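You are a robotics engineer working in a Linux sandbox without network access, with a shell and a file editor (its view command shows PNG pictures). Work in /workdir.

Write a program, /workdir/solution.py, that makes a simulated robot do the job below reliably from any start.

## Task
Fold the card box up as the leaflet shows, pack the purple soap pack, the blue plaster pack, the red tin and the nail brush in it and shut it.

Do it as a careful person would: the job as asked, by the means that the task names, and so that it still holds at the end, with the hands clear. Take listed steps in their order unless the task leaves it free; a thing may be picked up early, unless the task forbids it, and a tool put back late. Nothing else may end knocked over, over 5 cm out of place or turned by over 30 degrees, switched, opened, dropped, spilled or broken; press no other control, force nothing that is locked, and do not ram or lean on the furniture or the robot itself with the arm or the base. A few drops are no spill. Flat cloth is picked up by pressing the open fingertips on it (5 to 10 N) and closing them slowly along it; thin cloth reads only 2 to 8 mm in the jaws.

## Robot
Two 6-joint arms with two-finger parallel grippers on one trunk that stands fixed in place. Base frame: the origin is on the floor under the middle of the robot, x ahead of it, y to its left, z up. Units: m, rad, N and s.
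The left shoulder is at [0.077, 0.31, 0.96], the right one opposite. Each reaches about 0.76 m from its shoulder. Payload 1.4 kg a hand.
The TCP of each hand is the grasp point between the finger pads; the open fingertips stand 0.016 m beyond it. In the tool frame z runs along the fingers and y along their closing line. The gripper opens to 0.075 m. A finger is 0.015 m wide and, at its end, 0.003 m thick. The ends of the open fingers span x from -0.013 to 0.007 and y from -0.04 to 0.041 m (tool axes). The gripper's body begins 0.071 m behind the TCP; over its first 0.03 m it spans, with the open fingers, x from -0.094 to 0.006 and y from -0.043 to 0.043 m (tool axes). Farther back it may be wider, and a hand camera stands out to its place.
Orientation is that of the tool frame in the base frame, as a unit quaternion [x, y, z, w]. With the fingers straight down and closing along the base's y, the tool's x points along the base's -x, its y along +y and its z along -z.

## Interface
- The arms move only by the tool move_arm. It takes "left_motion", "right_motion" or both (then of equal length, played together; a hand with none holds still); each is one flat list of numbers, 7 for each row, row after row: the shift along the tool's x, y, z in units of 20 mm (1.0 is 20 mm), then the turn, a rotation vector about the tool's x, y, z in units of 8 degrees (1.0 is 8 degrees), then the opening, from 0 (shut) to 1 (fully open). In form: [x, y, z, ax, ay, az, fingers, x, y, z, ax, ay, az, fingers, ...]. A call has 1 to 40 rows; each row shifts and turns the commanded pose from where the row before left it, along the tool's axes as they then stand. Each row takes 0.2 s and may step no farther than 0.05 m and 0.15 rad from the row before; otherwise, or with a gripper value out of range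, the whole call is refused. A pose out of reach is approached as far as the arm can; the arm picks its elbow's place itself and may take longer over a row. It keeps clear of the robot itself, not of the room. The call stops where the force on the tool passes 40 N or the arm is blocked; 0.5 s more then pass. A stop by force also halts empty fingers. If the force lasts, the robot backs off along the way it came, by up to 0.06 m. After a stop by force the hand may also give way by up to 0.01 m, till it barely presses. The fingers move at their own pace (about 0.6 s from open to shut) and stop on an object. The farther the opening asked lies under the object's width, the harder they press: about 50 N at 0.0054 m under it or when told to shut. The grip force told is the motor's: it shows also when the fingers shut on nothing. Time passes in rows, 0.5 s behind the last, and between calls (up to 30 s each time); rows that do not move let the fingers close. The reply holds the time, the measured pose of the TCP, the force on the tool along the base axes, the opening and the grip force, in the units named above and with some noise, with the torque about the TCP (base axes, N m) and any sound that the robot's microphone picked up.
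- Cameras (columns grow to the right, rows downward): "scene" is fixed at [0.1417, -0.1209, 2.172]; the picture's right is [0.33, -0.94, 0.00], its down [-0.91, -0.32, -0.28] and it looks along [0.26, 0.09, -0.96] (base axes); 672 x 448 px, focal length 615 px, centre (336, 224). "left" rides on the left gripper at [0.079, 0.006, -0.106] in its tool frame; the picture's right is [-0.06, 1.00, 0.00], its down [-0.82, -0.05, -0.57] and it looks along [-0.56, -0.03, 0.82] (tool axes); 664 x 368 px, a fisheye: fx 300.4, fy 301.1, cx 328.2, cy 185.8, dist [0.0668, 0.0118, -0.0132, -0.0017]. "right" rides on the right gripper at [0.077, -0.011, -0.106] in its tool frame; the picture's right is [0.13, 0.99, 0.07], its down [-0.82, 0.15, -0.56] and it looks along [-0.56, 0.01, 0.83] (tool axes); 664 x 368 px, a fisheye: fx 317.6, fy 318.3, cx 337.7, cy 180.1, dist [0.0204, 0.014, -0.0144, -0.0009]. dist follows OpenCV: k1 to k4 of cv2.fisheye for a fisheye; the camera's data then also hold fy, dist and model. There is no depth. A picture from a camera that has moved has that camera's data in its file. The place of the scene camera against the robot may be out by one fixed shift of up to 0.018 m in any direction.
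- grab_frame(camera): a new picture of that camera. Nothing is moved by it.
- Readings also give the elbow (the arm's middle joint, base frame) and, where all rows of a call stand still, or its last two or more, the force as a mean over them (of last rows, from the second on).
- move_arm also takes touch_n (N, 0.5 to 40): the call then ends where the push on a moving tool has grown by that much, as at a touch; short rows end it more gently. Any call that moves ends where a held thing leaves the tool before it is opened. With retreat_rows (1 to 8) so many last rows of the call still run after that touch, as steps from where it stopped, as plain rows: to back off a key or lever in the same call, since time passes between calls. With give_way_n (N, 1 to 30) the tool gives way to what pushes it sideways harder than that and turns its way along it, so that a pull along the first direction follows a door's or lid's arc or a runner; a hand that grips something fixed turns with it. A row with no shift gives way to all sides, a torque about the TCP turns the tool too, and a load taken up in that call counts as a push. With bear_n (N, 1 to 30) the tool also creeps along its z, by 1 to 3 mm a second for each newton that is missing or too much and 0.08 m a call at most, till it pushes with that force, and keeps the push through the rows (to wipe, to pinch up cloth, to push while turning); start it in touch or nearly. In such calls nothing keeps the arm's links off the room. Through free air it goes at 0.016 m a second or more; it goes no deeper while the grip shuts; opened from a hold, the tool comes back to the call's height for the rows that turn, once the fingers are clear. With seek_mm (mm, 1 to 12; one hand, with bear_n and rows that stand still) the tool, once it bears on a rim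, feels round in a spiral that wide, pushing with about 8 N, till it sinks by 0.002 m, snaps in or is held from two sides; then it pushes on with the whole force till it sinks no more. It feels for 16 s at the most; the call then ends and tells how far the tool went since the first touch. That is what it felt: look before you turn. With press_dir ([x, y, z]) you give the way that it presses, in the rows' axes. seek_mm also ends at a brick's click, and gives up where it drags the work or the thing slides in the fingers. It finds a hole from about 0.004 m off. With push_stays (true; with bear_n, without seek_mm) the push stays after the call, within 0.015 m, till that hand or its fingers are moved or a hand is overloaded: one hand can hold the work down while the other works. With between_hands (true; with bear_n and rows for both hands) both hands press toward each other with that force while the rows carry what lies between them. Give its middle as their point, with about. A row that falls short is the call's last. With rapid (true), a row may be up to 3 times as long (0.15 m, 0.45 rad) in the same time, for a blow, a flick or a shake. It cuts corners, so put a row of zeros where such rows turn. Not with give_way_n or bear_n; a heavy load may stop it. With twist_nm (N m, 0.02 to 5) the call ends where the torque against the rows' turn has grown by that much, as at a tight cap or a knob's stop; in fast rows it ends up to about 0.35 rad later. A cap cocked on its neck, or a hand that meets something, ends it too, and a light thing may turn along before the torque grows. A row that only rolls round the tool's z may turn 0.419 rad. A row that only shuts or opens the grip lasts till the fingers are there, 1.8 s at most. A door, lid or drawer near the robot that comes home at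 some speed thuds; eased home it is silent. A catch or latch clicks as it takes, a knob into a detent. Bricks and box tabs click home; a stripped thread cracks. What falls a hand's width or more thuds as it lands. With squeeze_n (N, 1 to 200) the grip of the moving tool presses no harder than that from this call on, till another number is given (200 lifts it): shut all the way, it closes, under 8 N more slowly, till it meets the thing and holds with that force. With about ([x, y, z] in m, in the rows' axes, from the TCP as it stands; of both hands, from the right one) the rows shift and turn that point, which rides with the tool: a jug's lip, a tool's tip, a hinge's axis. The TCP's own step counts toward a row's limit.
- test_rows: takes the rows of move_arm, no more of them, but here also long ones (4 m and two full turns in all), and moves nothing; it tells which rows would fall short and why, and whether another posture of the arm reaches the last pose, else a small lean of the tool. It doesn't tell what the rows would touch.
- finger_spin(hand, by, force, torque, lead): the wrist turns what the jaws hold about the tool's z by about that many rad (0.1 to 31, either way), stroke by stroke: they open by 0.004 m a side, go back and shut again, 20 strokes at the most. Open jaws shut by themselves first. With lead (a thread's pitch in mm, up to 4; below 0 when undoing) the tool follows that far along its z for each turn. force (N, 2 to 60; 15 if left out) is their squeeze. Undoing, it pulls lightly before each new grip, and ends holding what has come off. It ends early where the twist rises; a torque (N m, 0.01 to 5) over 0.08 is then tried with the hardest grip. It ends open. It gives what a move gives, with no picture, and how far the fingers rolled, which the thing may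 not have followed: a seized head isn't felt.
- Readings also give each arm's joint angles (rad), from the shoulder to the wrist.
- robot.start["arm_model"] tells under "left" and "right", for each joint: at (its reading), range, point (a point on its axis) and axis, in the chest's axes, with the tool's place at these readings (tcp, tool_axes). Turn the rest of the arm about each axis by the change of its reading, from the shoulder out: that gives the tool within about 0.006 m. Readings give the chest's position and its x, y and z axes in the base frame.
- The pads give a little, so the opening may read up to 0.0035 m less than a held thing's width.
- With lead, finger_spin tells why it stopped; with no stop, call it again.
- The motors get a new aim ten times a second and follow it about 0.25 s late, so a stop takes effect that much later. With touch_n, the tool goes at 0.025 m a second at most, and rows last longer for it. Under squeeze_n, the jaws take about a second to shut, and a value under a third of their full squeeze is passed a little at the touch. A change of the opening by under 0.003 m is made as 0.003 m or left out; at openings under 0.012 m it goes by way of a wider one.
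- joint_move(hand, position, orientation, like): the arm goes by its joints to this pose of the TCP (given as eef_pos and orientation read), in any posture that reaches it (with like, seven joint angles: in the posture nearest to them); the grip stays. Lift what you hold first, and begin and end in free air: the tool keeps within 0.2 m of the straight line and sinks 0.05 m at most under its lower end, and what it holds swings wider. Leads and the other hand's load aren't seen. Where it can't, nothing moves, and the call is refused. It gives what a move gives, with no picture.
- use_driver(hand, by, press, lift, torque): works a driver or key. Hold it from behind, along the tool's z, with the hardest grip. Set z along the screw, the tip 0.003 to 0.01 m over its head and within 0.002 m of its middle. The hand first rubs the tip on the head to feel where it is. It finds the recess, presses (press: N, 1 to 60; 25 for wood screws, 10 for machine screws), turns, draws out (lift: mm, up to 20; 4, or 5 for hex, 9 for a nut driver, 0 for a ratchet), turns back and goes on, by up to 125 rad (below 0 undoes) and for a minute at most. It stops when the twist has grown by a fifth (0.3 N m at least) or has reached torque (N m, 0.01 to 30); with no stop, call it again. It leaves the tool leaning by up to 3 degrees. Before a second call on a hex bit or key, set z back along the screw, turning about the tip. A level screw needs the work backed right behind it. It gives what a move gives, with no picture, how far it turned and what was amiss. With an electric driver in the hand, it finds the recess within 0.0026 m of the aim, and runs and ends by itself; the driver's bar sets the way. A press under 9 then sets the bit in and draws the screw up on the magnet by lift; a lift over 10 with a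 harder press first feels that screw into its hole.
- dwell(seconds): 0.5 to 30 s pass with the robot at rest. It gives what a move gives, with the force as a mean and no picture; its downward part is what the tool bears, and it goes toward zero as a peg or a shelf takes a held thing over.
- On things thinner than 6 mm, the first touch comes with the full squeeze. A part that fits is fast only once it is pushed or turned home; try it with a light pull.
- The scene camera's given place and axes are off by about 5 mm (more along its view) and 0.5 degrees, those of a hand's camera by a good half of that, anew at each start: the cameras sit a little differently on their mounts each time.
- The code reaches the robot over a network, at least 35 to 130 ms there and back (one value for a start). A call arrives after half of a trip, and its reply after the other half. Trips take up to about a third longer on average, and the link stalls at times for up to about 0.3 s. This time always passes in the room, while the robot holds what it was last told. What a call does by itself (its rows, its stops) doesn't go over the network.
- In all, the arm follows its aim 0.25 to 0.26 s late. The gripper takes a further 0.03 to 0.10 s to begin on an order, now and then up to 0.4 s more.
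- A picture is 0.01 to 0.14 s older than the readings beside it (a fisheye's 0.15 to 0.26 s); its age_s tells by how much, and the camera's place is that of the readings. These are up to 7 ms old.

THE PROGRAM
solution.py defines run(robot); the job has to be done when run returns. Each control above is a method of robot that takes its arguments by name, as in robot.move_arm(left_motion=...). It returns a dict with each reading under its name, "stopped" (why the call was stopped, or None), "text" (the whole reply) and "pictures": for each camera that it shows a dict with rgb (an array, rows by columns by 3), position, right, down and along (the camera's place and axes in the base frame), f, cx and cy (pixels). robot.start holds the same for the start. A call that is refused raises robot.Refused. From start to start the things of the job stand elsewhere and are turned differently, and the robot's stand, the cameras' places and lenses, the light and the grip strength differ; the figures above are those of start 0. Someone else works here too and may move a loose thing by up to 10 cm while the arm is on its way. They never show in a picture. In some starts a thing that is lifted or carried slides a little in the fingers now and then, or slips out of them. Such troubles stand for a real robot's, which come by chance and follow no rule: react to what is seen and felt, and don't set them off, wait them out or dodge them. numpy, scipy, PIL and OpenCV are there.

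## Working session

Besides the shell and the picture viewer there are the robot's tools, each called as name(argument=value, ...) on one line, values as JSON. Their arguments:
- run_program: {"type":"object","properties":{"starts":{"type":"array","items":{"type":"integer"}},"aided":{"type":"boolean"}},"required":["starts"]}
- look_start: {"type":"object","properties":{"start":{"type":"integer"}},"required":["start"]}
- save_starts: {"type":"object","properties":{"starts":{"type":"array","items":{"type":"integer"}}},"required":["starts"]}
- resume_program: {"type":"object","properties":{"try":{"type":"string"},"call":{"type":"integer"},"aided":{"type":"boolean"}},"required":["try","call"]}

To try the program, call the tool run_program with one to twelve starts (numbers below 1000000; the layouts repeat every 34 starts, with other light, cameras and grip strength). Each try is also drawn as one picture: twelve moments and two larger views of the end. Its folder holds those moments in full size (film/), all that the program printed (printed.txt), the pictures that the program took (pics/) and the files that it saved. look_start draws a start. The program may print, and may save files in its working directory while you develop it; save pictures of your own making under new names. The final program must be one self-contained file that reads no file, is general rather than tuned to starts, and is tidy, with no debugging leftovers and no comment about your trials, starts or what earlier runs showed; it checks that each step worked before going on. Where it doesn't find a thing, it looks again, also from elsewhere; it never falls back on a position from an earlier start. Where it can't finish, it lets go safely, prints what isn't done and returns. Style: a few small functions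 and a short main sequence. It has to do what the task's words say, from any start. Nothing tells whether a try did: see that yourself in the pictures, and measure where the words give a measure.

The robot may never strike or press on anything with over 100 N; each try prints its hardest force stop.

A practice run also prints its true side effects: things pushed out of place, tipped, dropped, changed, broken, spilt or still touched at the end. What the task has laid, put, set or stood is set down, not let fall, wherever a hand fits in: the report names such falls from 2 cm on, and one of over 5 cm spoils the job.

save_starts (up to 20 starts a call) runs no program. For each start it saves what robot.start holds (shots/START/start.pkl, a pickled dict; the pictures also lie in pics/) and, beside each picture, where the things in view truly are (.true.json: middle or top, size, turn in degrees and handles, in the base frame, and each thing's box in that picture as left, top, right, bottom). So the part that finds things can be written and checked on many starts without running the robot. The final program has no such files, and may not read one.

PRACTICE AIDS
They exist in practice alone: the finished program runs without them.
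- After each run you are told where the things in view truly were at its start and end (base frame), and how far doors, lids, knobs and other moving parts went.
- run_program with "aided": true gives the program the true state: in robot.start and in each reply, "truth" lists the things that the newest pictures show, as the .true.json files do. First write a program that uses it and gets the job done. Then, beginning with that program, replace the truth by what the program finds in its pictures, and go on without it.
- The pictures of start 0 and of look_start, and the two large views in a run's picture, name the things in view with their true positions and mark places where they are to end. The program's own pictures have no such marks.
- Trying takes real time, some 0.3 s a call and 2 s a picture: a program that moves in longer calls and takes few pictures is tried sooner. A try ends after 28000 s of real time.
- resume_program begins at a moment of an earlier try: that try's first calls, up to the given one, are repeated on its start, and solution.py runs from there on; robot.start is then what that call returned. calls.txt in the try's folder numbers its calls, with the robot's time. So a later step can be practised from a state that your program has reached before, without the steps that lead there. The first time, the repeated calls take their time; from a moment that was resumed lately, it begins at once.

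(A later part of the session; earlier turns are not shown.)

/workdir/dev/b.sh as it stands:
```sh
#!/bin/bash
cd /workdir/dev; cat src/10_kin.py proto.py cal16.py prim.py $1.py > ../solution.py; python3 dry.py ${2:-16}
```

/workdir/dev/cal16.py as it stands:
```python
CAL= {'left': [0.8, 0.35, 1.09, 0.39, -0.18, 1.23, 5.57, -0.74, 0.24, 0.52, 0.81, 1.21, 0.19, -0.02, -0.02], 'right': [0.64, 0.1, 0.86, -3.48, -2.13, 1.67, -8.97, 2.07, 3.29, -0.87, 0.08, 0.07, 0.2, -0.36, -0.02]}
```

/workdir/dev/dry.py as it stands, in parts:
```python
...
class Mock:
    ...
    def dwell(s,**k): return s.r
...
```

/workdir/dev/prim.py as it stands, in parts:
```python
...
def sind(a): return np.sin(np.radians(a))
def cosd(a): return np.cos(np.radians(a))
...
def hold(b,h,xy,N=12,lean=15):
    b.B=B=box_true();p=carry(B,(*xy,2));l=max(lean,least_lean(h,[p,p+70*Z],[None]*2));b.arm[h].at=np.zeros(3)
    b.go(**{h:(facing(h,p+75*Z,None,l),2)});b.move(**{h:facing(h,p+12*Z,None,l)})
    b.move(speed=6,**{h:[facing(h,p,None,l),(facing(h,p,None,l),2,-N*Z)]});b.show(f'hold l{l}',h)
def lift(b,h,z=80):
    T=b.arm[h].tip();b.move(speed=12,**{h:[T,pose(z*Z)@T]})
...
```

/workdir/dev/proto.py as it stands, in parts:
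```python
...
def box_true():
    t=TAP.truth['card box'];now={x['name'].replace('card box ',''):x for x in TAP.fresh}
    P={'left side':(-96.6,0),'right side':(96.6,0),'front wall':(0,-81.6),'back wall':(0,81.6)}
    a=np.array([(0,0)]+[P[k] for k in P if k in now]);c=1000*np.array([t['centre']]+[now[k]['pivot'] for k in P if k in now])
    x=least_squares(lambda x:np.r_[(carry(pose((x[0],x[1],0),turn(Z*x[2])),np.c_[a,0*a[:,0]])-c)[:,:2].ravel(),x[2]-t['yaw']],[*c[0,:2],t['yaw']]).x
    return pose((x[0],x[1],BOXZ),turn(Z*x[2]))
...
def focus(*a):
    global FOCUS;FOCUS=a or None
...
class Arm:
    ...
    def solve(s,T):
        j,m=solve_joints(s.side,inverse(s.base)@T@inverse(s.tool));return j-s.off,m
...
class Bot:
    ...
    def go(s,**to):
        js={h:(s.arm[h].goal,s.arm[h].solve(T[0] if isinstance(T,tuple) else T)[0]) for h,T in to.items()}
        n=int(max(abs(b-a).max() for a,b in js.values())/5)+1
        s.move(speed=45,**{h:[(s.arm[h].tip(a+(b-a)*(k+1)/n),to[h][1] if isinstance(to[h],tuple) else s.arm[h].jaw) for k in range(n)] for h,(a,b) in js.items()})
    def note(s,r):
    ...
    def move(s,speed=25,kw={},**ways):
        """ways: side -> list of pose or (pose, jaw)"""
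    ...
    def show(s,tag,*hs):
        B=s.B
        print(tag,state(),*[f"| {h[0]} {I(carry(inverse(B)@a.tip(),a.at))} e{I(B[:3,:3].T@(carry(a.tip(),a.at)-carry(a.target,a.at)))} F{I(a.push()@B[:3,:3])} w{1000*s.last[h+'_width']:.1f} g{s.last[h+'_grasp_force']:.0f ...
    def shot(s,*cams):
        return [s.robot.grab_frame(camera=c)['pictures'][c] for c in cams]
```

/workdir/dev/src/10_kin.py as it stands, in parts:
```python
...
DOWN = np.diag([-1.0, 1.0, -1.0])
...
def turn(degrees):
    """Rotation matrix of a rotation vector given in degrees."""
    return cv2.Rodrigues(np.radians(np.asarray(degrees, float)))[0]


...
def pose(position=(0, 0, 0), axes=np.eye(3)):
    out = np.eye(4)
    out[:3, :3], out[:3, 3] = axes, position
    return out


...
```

View /workdir/start0/pics/000_scene.png

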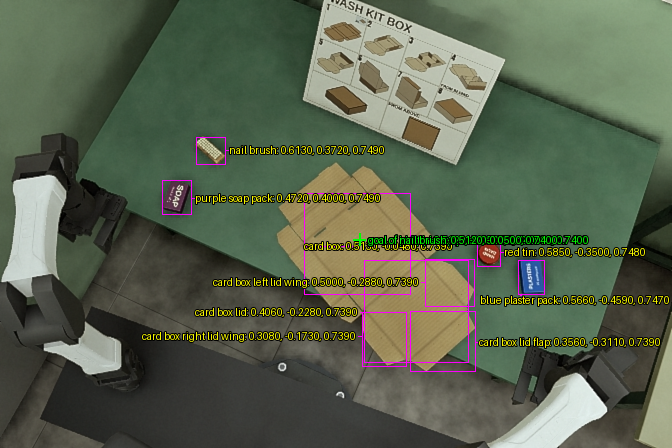

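View /workdir/v/lay.png

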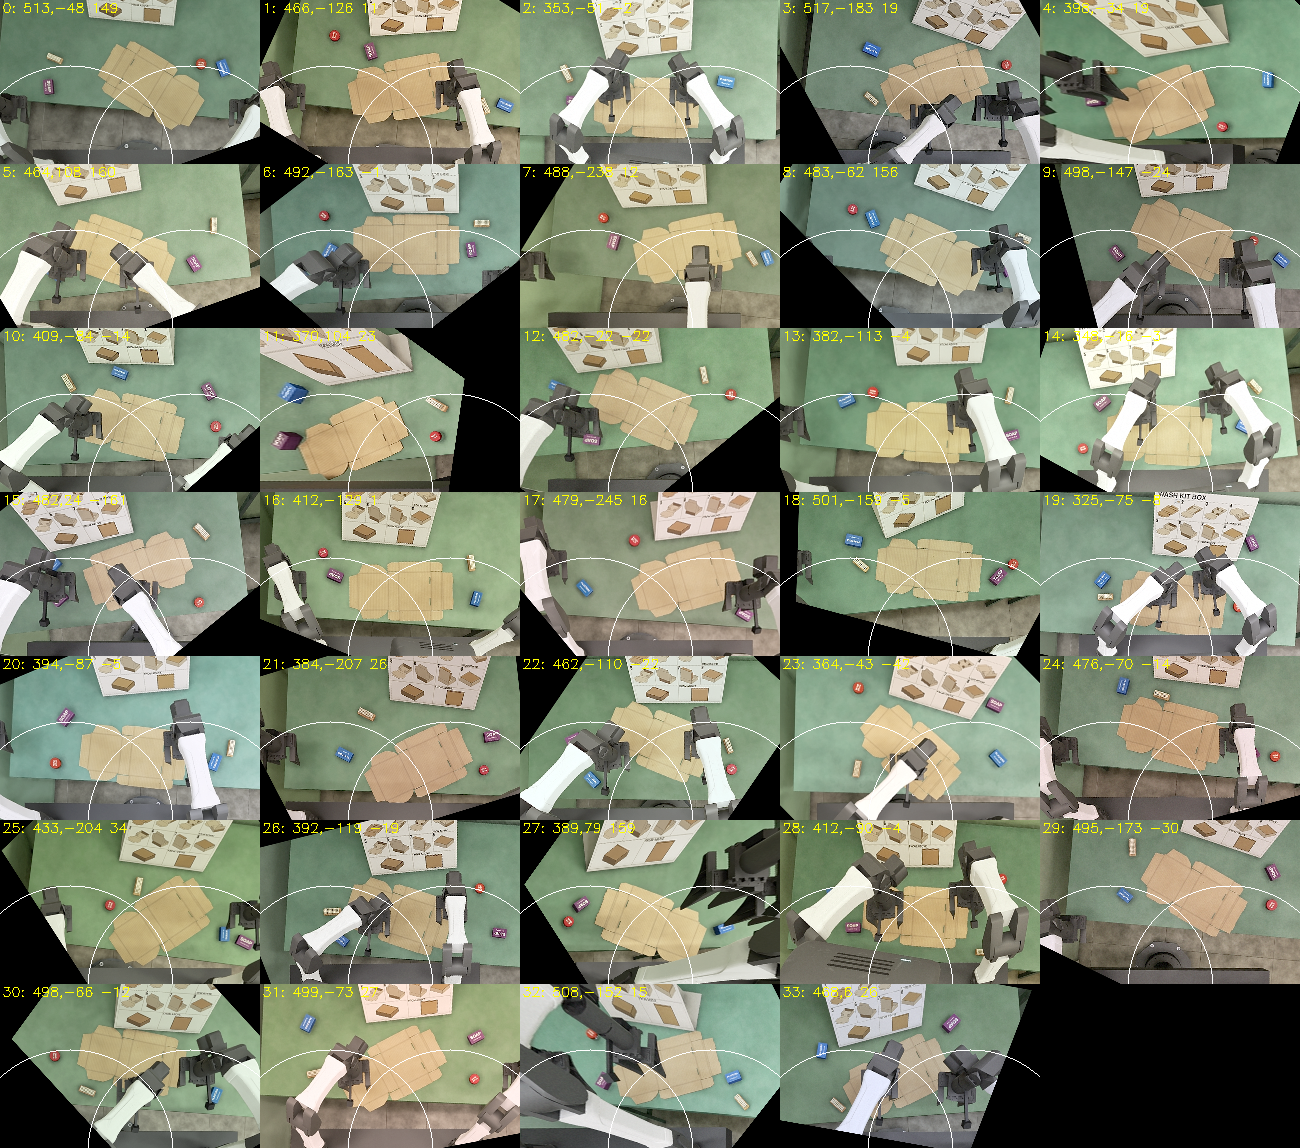

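```bash
cd /workdir; ls v runs; cat dev/e12.py dev/e13.py; cat dev/fit0.py dev/cam0.py; cat dev/dry.py; cat dev/v.sh dev/p.sh dev/mont.py
```

```text
runs:
003_start18
004_start16
004_start50
005_start16
006_start16
007_start16
008_start16
009_start16
010_start16
011_start16
012_start16
013_start16
014_start16
015_start16
016_start16
017_start16
018_start16
019_start16
020_start16
021_start16
022_start16
023_start16
024_start16
025_start16

v:
avg.png
avg_raw.png
blank.png
g.png
lay.png
leaf.png
m.png
m0.png
m1.png
def main(robot):
    b=Bot(robot,CAL);b.sync()
    b.move(right=pose((380,-200,860),DOWN))
    hold(b,'right',(0,-160))
    for sx,sy in((1,1),(-1,1)):
        ear(b,'left',sx,sy,145)
    lift(b,'right');b.move(left=pose((420,100,850),DOWN))
    hold(b,'left',(0,200))
    for sx,sy in((1,-1),(-1,-1)):
        ear(b,'right',sx,sy,145)
    lift(b,'left');b.go(right=pose((420,-280,850),DOWN))
    bend(b,'right',(0,-139.4,0),-Y,48.1,0,'inner wall',45)
    b.move(right=pose((420,-330,850),DOWN))
    hold(b,'left',(0,30),lean=35);focus();b.show('ready')
    roll(b,'right')
    b.move(right=pose((420,-250,900),DOWN));focus();b.note(robot.dwell(seconds=.5));b.shot('right');b.show('end')
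def main(robot):
    b=Bot(robot,CAL);b.sync('right');a=b.arm['right']
    def edge():
        B=box_true();t=angle('left side');return B,carry(B,(-96.6-51.2*cosd(t)-1.5*sind(t),0,51.2*sind(t)-1.5*cosd(t)))
    for tag,hd,depths in(('back',90,((4,5),(12,8),(20,11),(28,15),(36,19),(43,23))),('slant',0,((5,13),(15,24),(30,40)))):
        for k,(dep,th) in enumerate(depths):
            B,e=edge();A=B[:3,:3]@turn(Z*hd)@DOWN;P=lambda s,d:pose(e-s*B[:3,0]-d*Z,A)
            if k==0: b.go(right=(P(35,-35),0))
            b.move(right=P(th+14,dep));b.settle('right',1.5)
            for s in range(th+4,-6,-3):
                b.move(speed=6,right=P(s,dep));B2,e2=edge()
                if np.linalg.norm(e2-e)>1.3: break
            print(tag,'out,up',((e2-a.tip()[:3,3])@B[:3,:3])[::2],angle('left side'))
            b.move(right=P(th+14,dep))
        b.move(right=P(th+14,-35))
import sys;sys.path.insert(0,'/workdir/dev')
from cam0 import *
import pickle
from scipy.spatial.transform import Rotation as Rot
from scipy.optimize import least_squares
from scipy.ndimage import map_coordinates,gaussian_filter1d
half=[(0,-187.5),(37,-187.5),(38,-190.3),(69,-190.3),(70,-187.5),(91.5,-187.5),(94,-139),(94,-133),(98,-133),(100,-137),(135.5,-137),(145.5,-119),(145.5,-78.3),(147.8,-78.3),(147.8,78.3),(145.5,78.3),(145.5,119),(135.5,137),(100,137),(97,132.5),(93.5,133),(93.5,140),(103,143),(113,151),(125,167),(135.5,187),(135.5,262.5),(93.5,279),(93.5,285.6),(88,285.6),(76.5,328),(0,328)]
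OUT=np.array(half+[(-x,y) for x,y in half[-2:0:-1]])/1e3
def samples(step=.004):
    P=[];N=[]
    for a,b in zip(OUT,np.roll(OUT,-1,0)):
        L=np.linalg.norm(b-a)
        if L<.009: continue
        for t in np.linspace(.003,L-.003,int(L/step)):
            P.append(a+(b-a)*t/L);N.append([(b-a)[1]/L,-(b-a)[0]/L])
    return np.c_[P,np.zeros(len(P))],np.c_[N,np.zeros(len(P))]
SP,SN=samples()
def moved(c,x,about):
    R=Rot.from_rotvec(x[3:]).as_matrix();d=dict(c)
    d['position']=about+R@(c['position']-about)+x[:3]
    for k in('right','down','along'): d[k]=R@c[k]
    return d
def fit(c,B,about,x=None,ret=False):
    P=SP@B[:3,:3].T+B[:3,3];N=SN@B[:3,:3].T
    P=P+np.where(((c['position']-P)*N).sum(1)>0,-.0015,.0015)[:,None]*[0,0,1]
    im=c['rgb'].astype(float);x=np.zeros(6) if x is None else x
    for rad in(45,30,20,10,5,4):
        d=moved(c,x,about);u=project(d,P);t=project(d,P+1e-3*np.cross([0,0,1],N))-u;n=np.c_[-t[:,1],t[:,0]];n/=np.linalg.norm(n,axis=1)[:,None]
        n*=np.sign(((project(d,P+1e-3*N)-u)*n).sum(1))[:,None]
        s=np.arange(-rad-4,rad+4.1,.5);q=u[:,None]+n[:,None]*s[None,:,None]
        pr=np.stack([map_coordinates(im[...,k],[q[...,1],q[...,0]],order=1) for k in range(3)],-1)
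        i_,o_=pr[:,:-12],pr[:,12:]
        ok=(i_[...,0]>i_[...,1])&(i_[...,0]>1.2*i_[...,2])&(i_[...,0]>70)&(o_[...,1]>1.1*o_[...,0])&(o_[...,1]>35)
        g=-gaussian_filter1d(pr[...,0]-.6*pr[...,1],2,axis=1,order=1)[:,6:-6]
        k=np.clip((g*ok).argmax(1),1,g.shape[1]-2);a=np.arange(len(k));good=(g*ok)[a,k]>2
        sub=np.clip(.5*(g[a,k-1]-g[a,k+1])/(g[a,k-1]-2*g[a,k]+g[a,k+1]-1e-9),-1,1)
        e=u+n*(s[6:-6][k]+.5*sub)[:,None]
        f=lambda x:np.r_[((project(moved(c,x,about),P[good])-e[good])*n[good]).sum(1),x[:3]*rad*10]
        x=least_squares(f,x,loss='cauchy',f_scale=rad/6,x_scale=[.01]*3+[.05]*3).x
    if ret: return x,good,f(x)[:-3],((project(d,P+1e-3*N)-u)*n).sum(1)
    return x,good.sum(),np.median(abs(f(x)))
def boxpose(t):
    B=np.eye(4);B[:3,:3]=Rot.from_euler('z',t['yaw'],degrees=True).as_matrix();B[:3,3]=t['centre'];return B
if __name__=='__main__':
    np.set_printoptions(suppress=True,precision=1,linewidth=200)
    L=pickle.load(open(sys.argv[1]+'/log.pkl','rb'));B=boxpose(L[0]['r']['truth'][0])
    for l in L:
        r=l['r']
        if 'left_eef_pos' in r: last=r
        for h,c in r.get('pictures',{}).items():
            about=np.array(last[h+'_eef_pos']) if h!='scene' else c['position']
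            x,n,m=fit(c,B,about)
            print(l['tag'],h,about*1e3,'dTCP',x[:3]*1e3,'deg',np.degrees(x[3:]),n,round(m,2))
import numpy as np,cv2
def project(c,P):
    d=P-c['position'];x=d@c['right'];y=d@c['down'];z=d@c['along']
    if 'dist' in c:
        r=np.hypot(x,y)+1e-12;t=np.arctan2(r,z);k=c['dist'];td=t*(1+k[0]*t**2+k[1]*t**4+k[2]*t**6+k[3]*t**8)
        return np.stack([c['cx']+c['f']*td*x/r,c['cy']+c['fy']*td*y/r],-1)
    z=np.maximum(z,1e-3)
    return np.stack([c['cx']+c['f']*x/z,c['cy']+c['f']*y/z],-1)
def ortho(c,P):
    uv=project(c,P).astype(np.float32)
    return cv2.remap(c['rgb'],uv[...,0],uv[...,1],cv2.INTER_CUBIC)
"""ideal kinematic dry run of solution.py; prints only problems"""
import sys,pickle,json,glob,io,contextlib,os
exec(open('/workdir/solution.py').read())
n=sys.argv[1]
class Mock:
    Refused=ValueError
    def __init__(s):
        s.start=pickle.load(open(f'/workdir/shots/{n}/start.pkl','rb'))
        s.start['truth']=[t for f in glob.glob(f'/workdir/shots/{n}/pics/*.true.json') for t in json.load(open(f))['things']]
        s.T={h:tip_of(s.start,h)@inverse(TIP) for h in SIDE};s.r=dict(s.start);s.r['text']=''
    def move_arm(s,**kw):
        s.r=dict(s.r)
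        for h in SIDE:
            for row in np.reshape(kw.get(h+'_motion',[]),(-1,7)):
                s.T[h]=s.T[h]@nudge(np.r_[row[:3]*20,row[3:6]*8]);s.r[h+'_width']=row[6]*.075
            j=solve_joints(h,s.T[h]@TIP)[0];g=SIDE[h]
            s.r[h+'_joint angles']=np.radians([-g*j[0],j[1],0,j[2]+90,j[3]+90,g*j[4]+90,g*j[5]]);s.r[h+'_eef_pos']=s.T[h][:3,3]/1e3;s.r[h+'_orientation']=Rotation.from_matrix(s.T[h][:3,:3]).as_quat()
        return s.r
    def dwell(s,**k): return s.r
    def test_rows(s,**k): return s.r
    def joint_move(s,hand,position,orientation,**k):
        s.T[hand]=pose(np.array(position)*1e3,Rotation.from_quat(orientation).as_matrix());return s.move_arm()
    def grab_frame(s,camera): return s.start
os.chdir('/tmp');o=io.StringIO()
with contextlib.redirect_stdout(o): run(Mock())
t=o.getvalue();print("DRY FAIL",t.strip()[-250:]) if "Error" in t else print("dry ok")
#!/bin/bash
cd /workdir; dev/p.sh | cut -c1-260 | tail -${1:-70}; d=$(ls -dt runs/*/|head -1); python3 dev/mont.py 2 1 $(ls $d/pics/*.png 2>/dev/null| tail -${2:-1}) $(ls $d/film/*.png | tail -1)
#!/bin/bash
d=$(ls -dt /workdir/runs/*/ | head -1); echo $d; tr -s ' ' < $d/printed.txt | sed 's/\[ /[/g'
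import sys,glob
from PIL import Image,ImageDraw
def mont(files,out,cols=2,scale=1.0,gamma=1.0):
    ims=[Image.open(f).convert('RGB') for f in files]
    w=int(max(i.width for i in ims)*scale);h=int(max(i.height for i in ims)*scale)
    M=Image.new('RGB',(w*cols,h*((len(ims)+cols-1)//cols)))
    for k,(i,f) in enumerate(zip(ims,files)):
        i=i.resize((int(i.width*scale),int(i.height*scale)),Image.LANCZOS).point(lambda v:int(255*(v/255)**gamma))
        ImageDraw.Draw(i).text((3,3),f.split('/')[-1],fill=(255,255,0))
        M.paste(i,((k%cols)*w,(k//cols)*h))
    M.save(out)
if __name__=='__main__':
    mont(sys.argv[3:],'/workdir/v/m.png',int(sys.argv[1]),float(sys.argv[2]),0.8)
```

View /workdir/v/leaf.png

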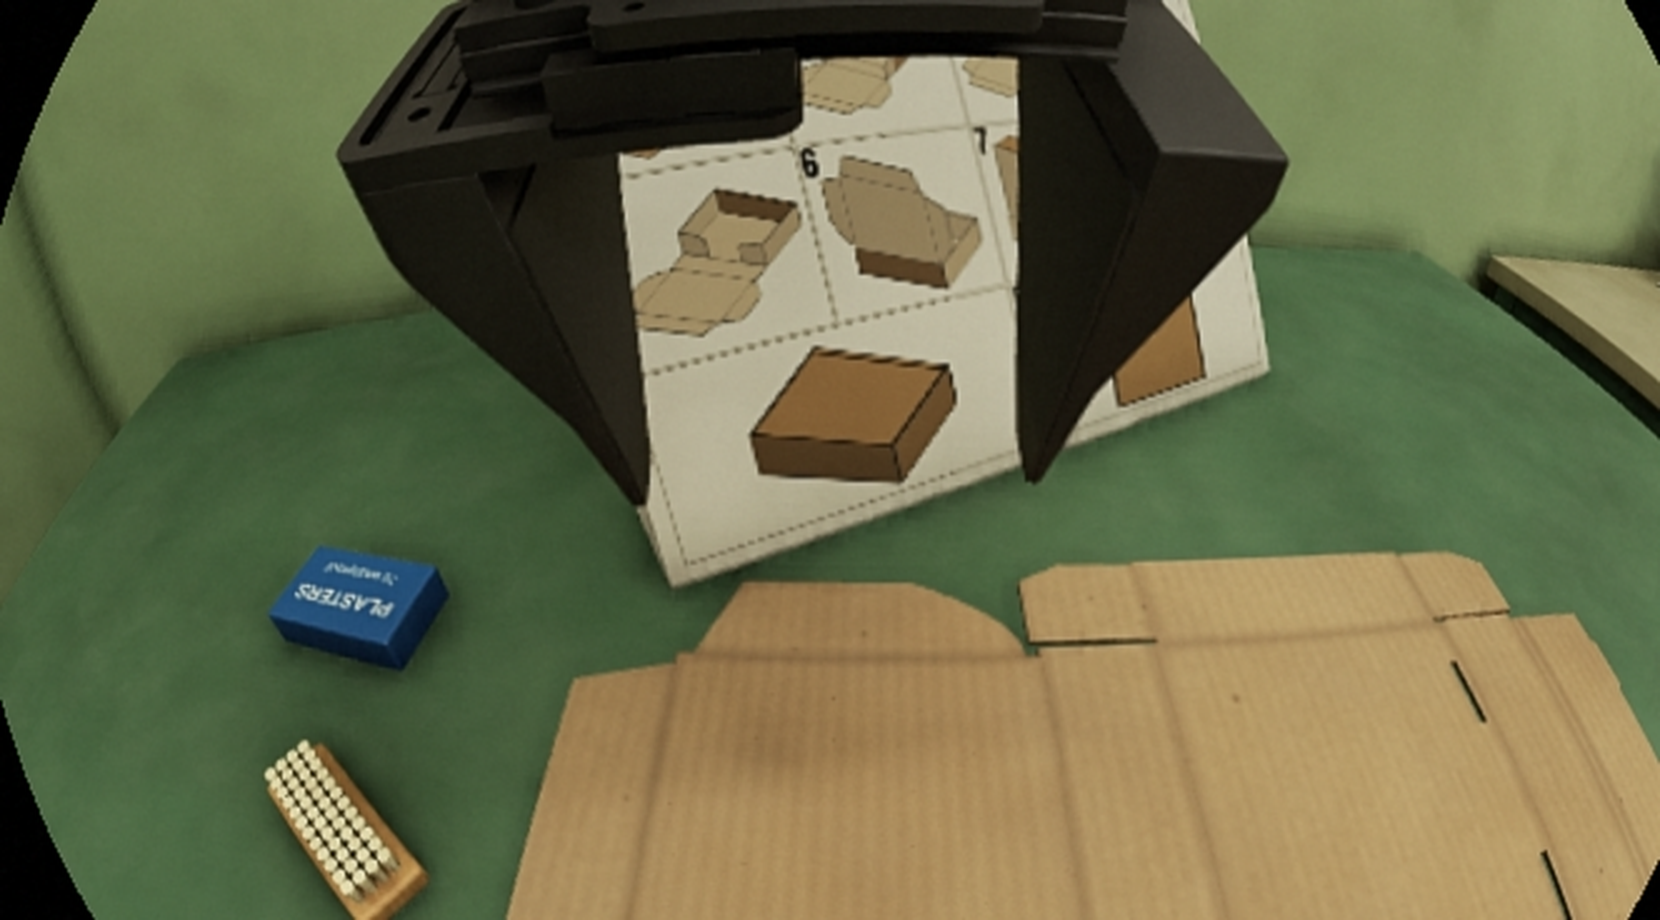

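View /workdir/v/m.png

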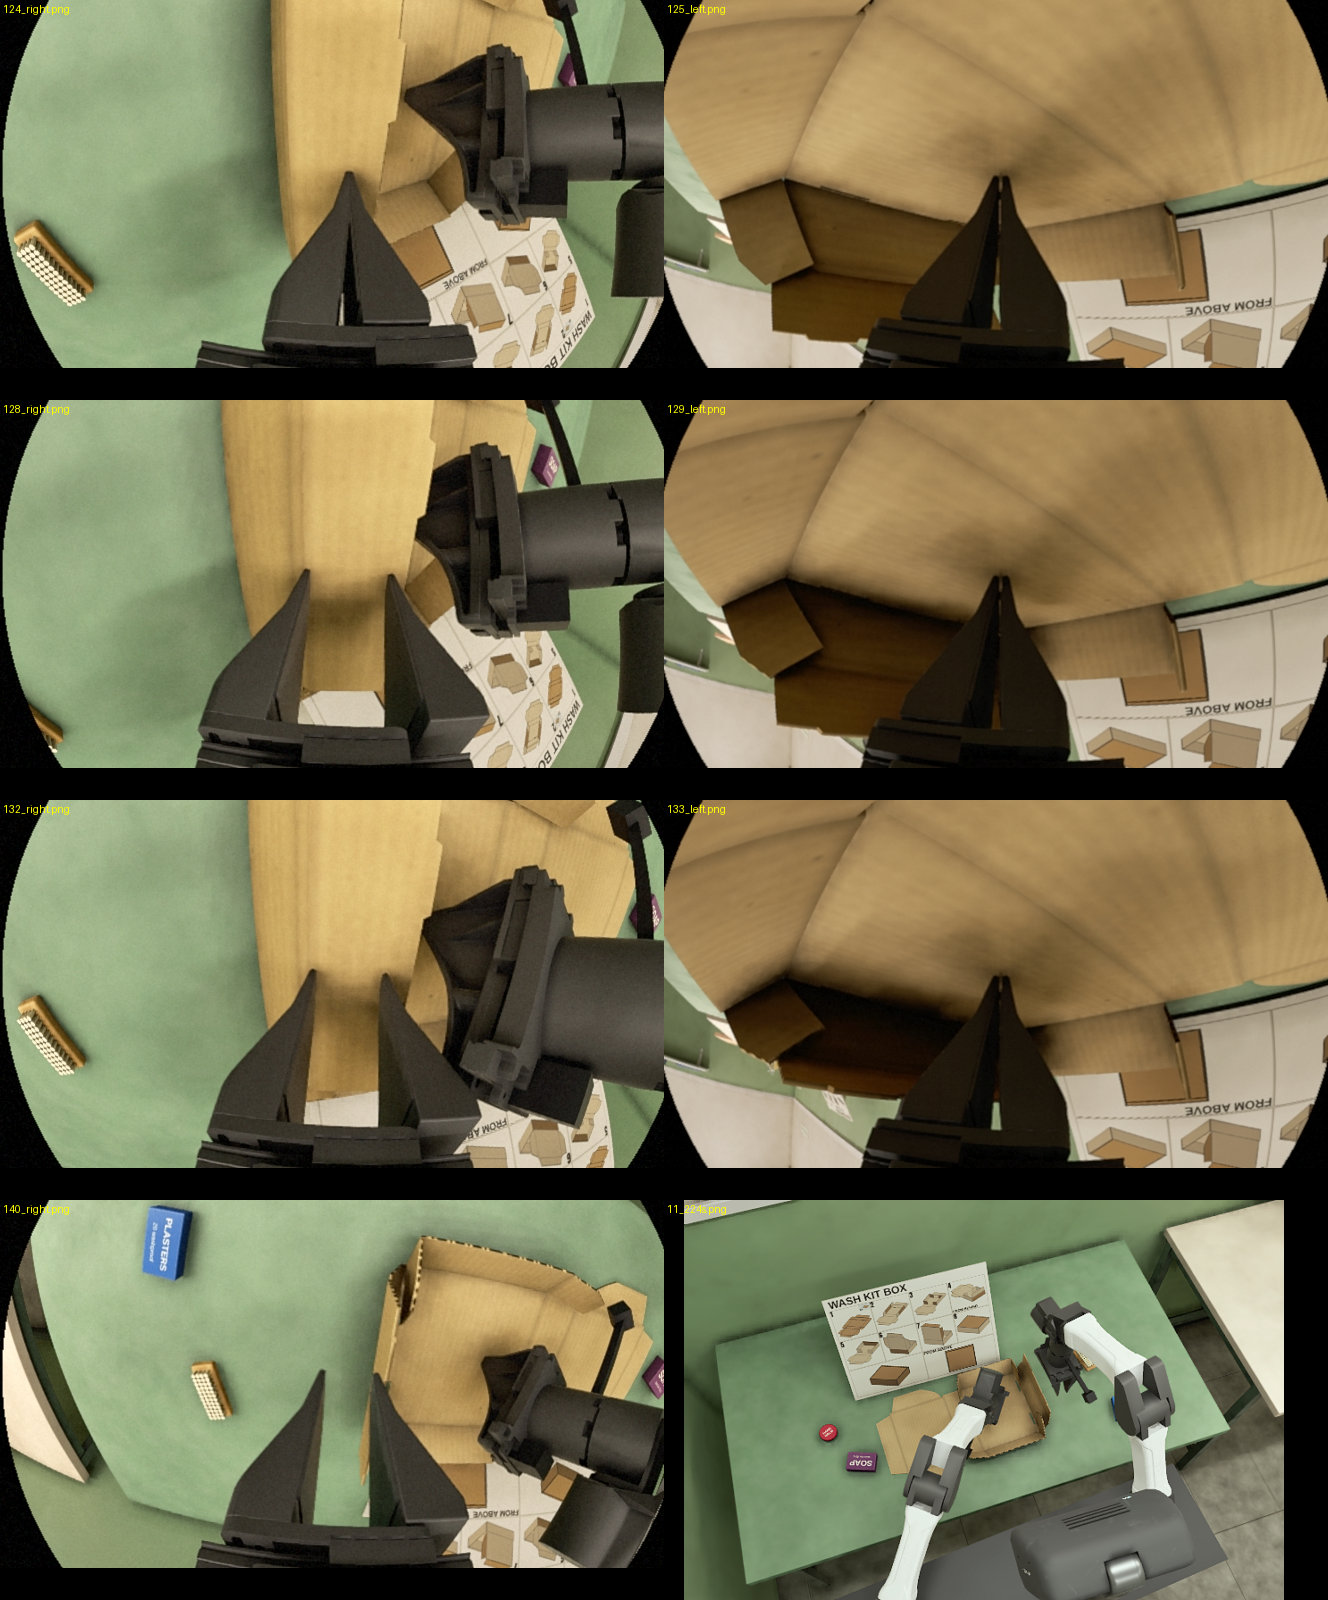

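View /workdir/v/blank.png

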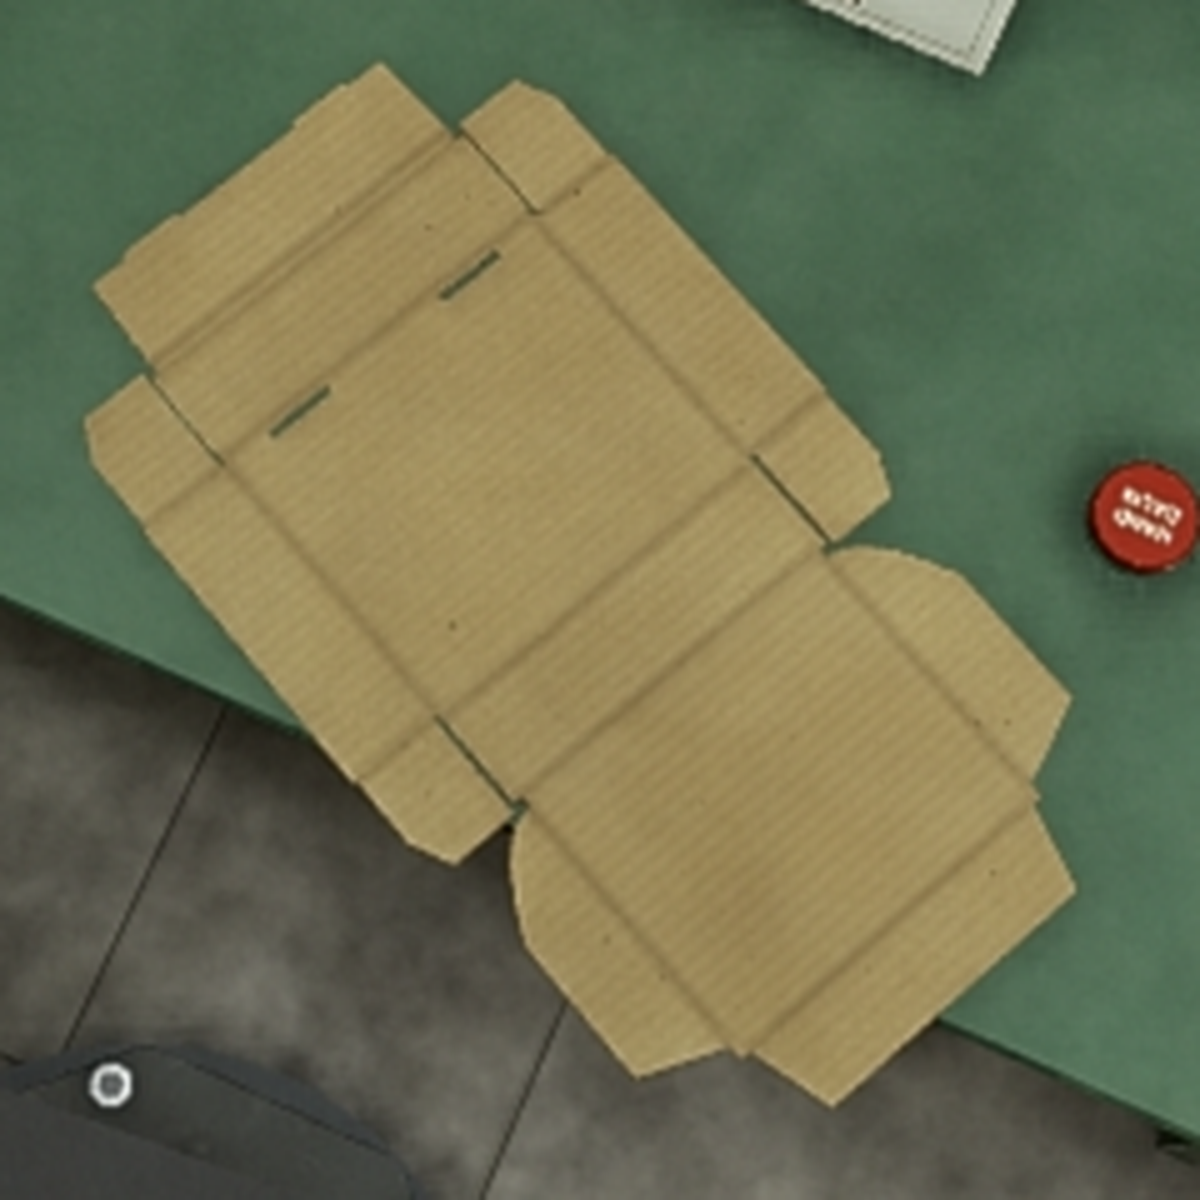

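```bash
cd /workdir/dev; cat >> prim.py <<'EOF'
def crease(B,hinge,out):
    out=np.array(out,float);return B@pose(np.r_[hinge,0],np.c_[out,np.cross(Z,out),Z])
def across(C,u,z,lean,w,cam,along=0,finger=1):
    """tip of outer (finger=1) / inner (-1) finger at (u,z) of crease frame; camera toward cam*y"""
    A=turn(Y*lean)@turn(X*along)@turn(Z*-90*cam)@DOWN
    return C@pose((u,0,z),A)@pose((0,-cam*finger*w/2,0))
def sweep(b,h,hinge,out,L,name,cam,lean=20,along=0,end=168,r=36,F=4.5,g=None):
    focus(*(name if isinstance(name,tuple) else [name]));b.B=B=box_true();C=crease(B,hinge,out);a=b.arm[h];R=C[:3,:3]
    l0=max(l for l in range(-9,lean+1) if a.solve(across(C,L+9,0,l,72,cam,along))[1]>1 and a.solve(across(C,L+9,25,l,72,cam,along))[1]>0)
    P=lambda u,z,w=72,l=l0:across(C,u,z,l,w,cam,along);a.at=np.array([0,cam*36.,0])
    b.go(**{h:(P(L-10,75,72,l0-5),72)});b.move(**{h:[P(L+9,25),P(L+9,8)]})
    b.move(speed=5,**{h:[(P(L+9,-1.5),72,-2*Z)]});b.show(f'{name} l{l0}',h)
    b.move(speed=5,**{h:[(P(L,-1.5),72,R@(-1.5,0,-1.5)),(P(L,-1.5),72,R@(-F*.7,0,-1)),(P(L,-1.5),72,R@(-F,0,-1))]});b.show(' push',h)
    b.move(speed=4,**{h:[(P(L-1,8),72,R@(-F,0,1)),(P(L*.85,L*.4),72,R@(-F*.6,0,1))]});b.show(' lift',h)
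    arc=lambda t,r,w:(P(r*cosd(t)+1.5*sind(t),r*sind(t)-1.5*cosd(t),w,min(lean,l0+t/10)),w,R@np.array([-sind(t),0,cosd(t)])*(.365*t+11)*1.6/r)
    b.move(speed=8,**{h:[arc(50,r+4,72),arc(75,r,60),arc(100,r,45)]});a.at=np.array([0,cam*22.,0]);b.show(' 100',h)
    a.at=np.array([0,cam*16.,0]);b.move(speed=8,**{h:[arc(t,r,32) for t in(125,150,end)]});b.show(' end',h)
    b.move(speed=12,**{h:[arc(t,r,32)[:2] for t in(140,110)]+[arc(95,L+25,32)[:2]]});b.show(' rel')
EOF
cat > e14.py <<'EOF'
def main(robot):
    b=Bot(robot,CAL)
    b.go(right=pose((380,-330,880),DOWN))
    hold(b,'left',(-50,50),lean=30)
    sweep(b,'right',(96.6,-50),X,51.2,'rs',1)
    b.go(right=pose((400,-300,880),DOWN));lift(b,'left')
    hold(b,'left',(30,70),lean=25)
    sweep(b,'right',(-96.6,-30),-X,51.2,'ls',1)
    b.go(right=pose((400,-300,900),DOWN));focus();b.note(robot.dwell(seconds=.5));b.shot('right');b.show('end')
EOF
./b.sh e14
```

```text
DRY FAIL "<string>", line 321, in main
  File "<string>", line 314, in sweep
  File "<string>", line 203, in move
  File "<string>", line 148, in aim_for
RuntimeError: reach right [ 483.2 -178.2  785.5] [  8.2  71.5 -54.1   3.9   4.7 -99.2] -2.402988980176067
```

```bash
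cd /workdir/dev; python3 - <<'EOF'
s=open('prim.py').read()
s=s.replace("P=lambda u,z,w=72,l=l0:across(C,u,z,l,w,cam,along);","P=lambda u,z,w=72,l=l0:next(T for T in (across(C,u,z,k,w,cam,along) for k in np.arange(l,-40,-1)) if a.solve(T)[1]>0);")
open('prim.py','w').write(s)
EOF
./b.sh e14
```

```text
dry ok
```

run_program(starts=[16], aided=true)

```text
start 16: the program ran to its end; ended at 54 s after 23 calls; force stops 0; side effects: cw kit is still touched; picture: runs/026_start16/film.png
truly, at the start (base frame, m): card box middle [0.412, -0.129, 0.742], turned 1.0 degrees; purple soap pack middle [0.484, 0.269, 0.752], turned 66.0 degrees; card box inside top [0.412, -0.127, 0.744], turned 1.0 degrees; blue plaster pack middle [0.373, -0.433, 0.75], turned -16.0 degrees; red tin middle [0.596, 0.329, 0.75], turned -70.0 degrees; nail brush middle [0.553, -0.408, 0.752], turned 9.0 degrees; card box lid flap middle [0.408, 0.178, 0.742], turned to 0.0 degrees (shut 90.0, open 0.0); card box inner wall middle [0.414, -0.294, 0.742], turned to -0.0 degrees (shut 90.0, open 0.0); card box left front ear middle [0.291, -0.238, 0.742], turned to -0.0 degrees (shut 90.0, open 0.0); card box wall top middle [0.414, -0.265, 0.742], turned to -0.0 degrees (shut 90.0, open 0.0); card box left lid wing middle [0.297, 0.082, 0.742], turned to 0.0 degrees (shut 90.0, open 0.0); card box front wall middle [0.413, -0.236, 0.742], turned to -0.0 degrees (shut 90.0, open 0.0); card box lid middle [0.409, 0.08, 0.742], turned to 0.0 degrees (shut 90.0, open 0.0)
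truly, at the end (base frame, m): card box middle [0.412, -0.13, 0.742], turned 0.0 degrees; purple soap pack middle [0.484, 0.269, 0.752], turned 66.0 degrees; card box inside top [0.412, -0.129, 0.744], turned 0.0 degrees; blue plaster pack middle [0.373, -0.433, 0.75], turned -16.0 degrees; red tin middle [0.596, 0.329, 0.75], turned -70.0 degrees; nail brush middle [0.553, -0.408, 0.752], turned 9.0 degrees; card box back wall middle [0.412, -0.023, 0.743], turned to 0.0 degrees (shut 90.0, open 0.0); card box left side middle [0.29, -0.131, 0.743], turned to 0.0 degrees (shut 90.0, open 0.0); card box left front ear middle [0.291, -0.239, 0.743], turned to 0.0 degrees (shut 90.0, open 0.0); card box right back ear middle [0.534, -0.023, 0.743], turned to 0.0 degrees (shut 90.0, open 0.0); card box right side middle [0.535, -0.13, 0.743], turned to 0.2 degrees (shut 90.0, open 0.0); card box front wall middle [0.413, -0.238, 0.743], turned to 0.0 degrees (shut 90.0, open 0.0); card box lid middle [0.411, 0.079, 0.743], turned to -0.0 degrees (shut 90.0, open 0.0); card box left back ear middle [0.29, -0.024, 0.743], turned to 0.0 degrees (shut 90.0, open 0.0); card box wall top middle [0.413, -0.267, 0.743], turned to -0.0 degrees (shut 90.0, open 0.0); card box right lid wing middle [0.523, 0.083, 0.743], turned to 0.0 degrees (shut 90.0, open 0.0)
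truly, parts that move: card box lid flap turns from 90 (shut) to 0 (open) degrees: 0 at the start, 0 to 0 on the way, 0 at the end; card box inner wall turns from 90 (shut) to 0 (open) degrees: -0 at the start, -0 to -0 on the way, -0 at the end; card box left front ear turns from 90 (shut) to 0 (open) degrees: -0 at the start, -0 to -0 on the way, 0 at the end; card box wall top turns from 90 (shut) to 0 (open) degrees: -0 at the start, -0 to -0 on the way, -0 at the end; card box left lid wing turns from 90 (shut) to 0 (open) degrees: 0 at the start, 0 to 0 on the way, 0 at the end; card box front wall turns from 90 (shut) to 0 (open) degrees: -0 at the start, -0 to -0 on the way, 0 at the end; card box lid turns from 90 (shut) to 0 (open) degrees: 0 at the start, 0 to 0 on the way, -0 at the end; card box right front ear turns from 90 (shut) to 0 (open) degrees: -0 at the start, -0 to -0 on the way, -0 at the end
```

```bash
cd /workdir; dev/v.sh
```

```text
/workdir/runs/026_start16/
hold l30 #4 box 412,-129,742 1 t0 | l -59,49,5 e-9,-1,3 F2,-1,-14 w1.5 g0
rs l9 #7 box 412,-129,742 1 t0 | r 155,-50,0 e-2,0,2 F0,0,-3 w71.9 g0
 push #8 box 412,-130,742 1 t0 | r 145,-49,-2 e-3,1,-1 F-4,0,-1 w72.2 g2
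 lift #9 box 412,-130,742 0 t0 | r 121,-52,18 e-19,-2,-2 F0,1,-1 w71.9 g0
 100 #10 box 412,-130,742 0 t0 | r 93,-51,27 e1,-1,-9 F-1,0,2 w45.0 g0
 end #11 box 412,-130,742 0 t0 | r 54,-55,2 e-7,-5,-7 F0,1,-4 w31.9 g0
 rel #12 box 412,-130,742 0 t0 
hold l25 #17 box 412,-131,742 0 t0 | l 28,70,3 e-2,0,1 F1,-1,-14 w1.5 g0
ls l20 #20 box 412,-131,742 0 t0 | r -160,-33,1 e-3,-3,3 F1,0,-6 w71.9 g0
 push #21 box 412,-131,742 0 t0 | r -158,-32,1 e-10,-2,2 F8,-1,-11 w72.2 g3
 lift #22 box 412,-130,742 0 t0 | r -122,-22,25 e18,8,4 F0,0,1 w71.9 g0
 >> right hand out of reach, approached as far as the arm can: row 4 (row 4: the arm would meet the other arm; short by 0.004 m and 0.0 rad)
 File "solution.py", line 115, in run
 File "solution.py", line 324, in main
 File "solution.py", line 314, in sweep
 File "solution.py", line 205, in move
 File "solution.py", line 191, in send
 if 'out of reach' in r['text']: raise RuntimeError('short')
RuntimeError: short
 
```

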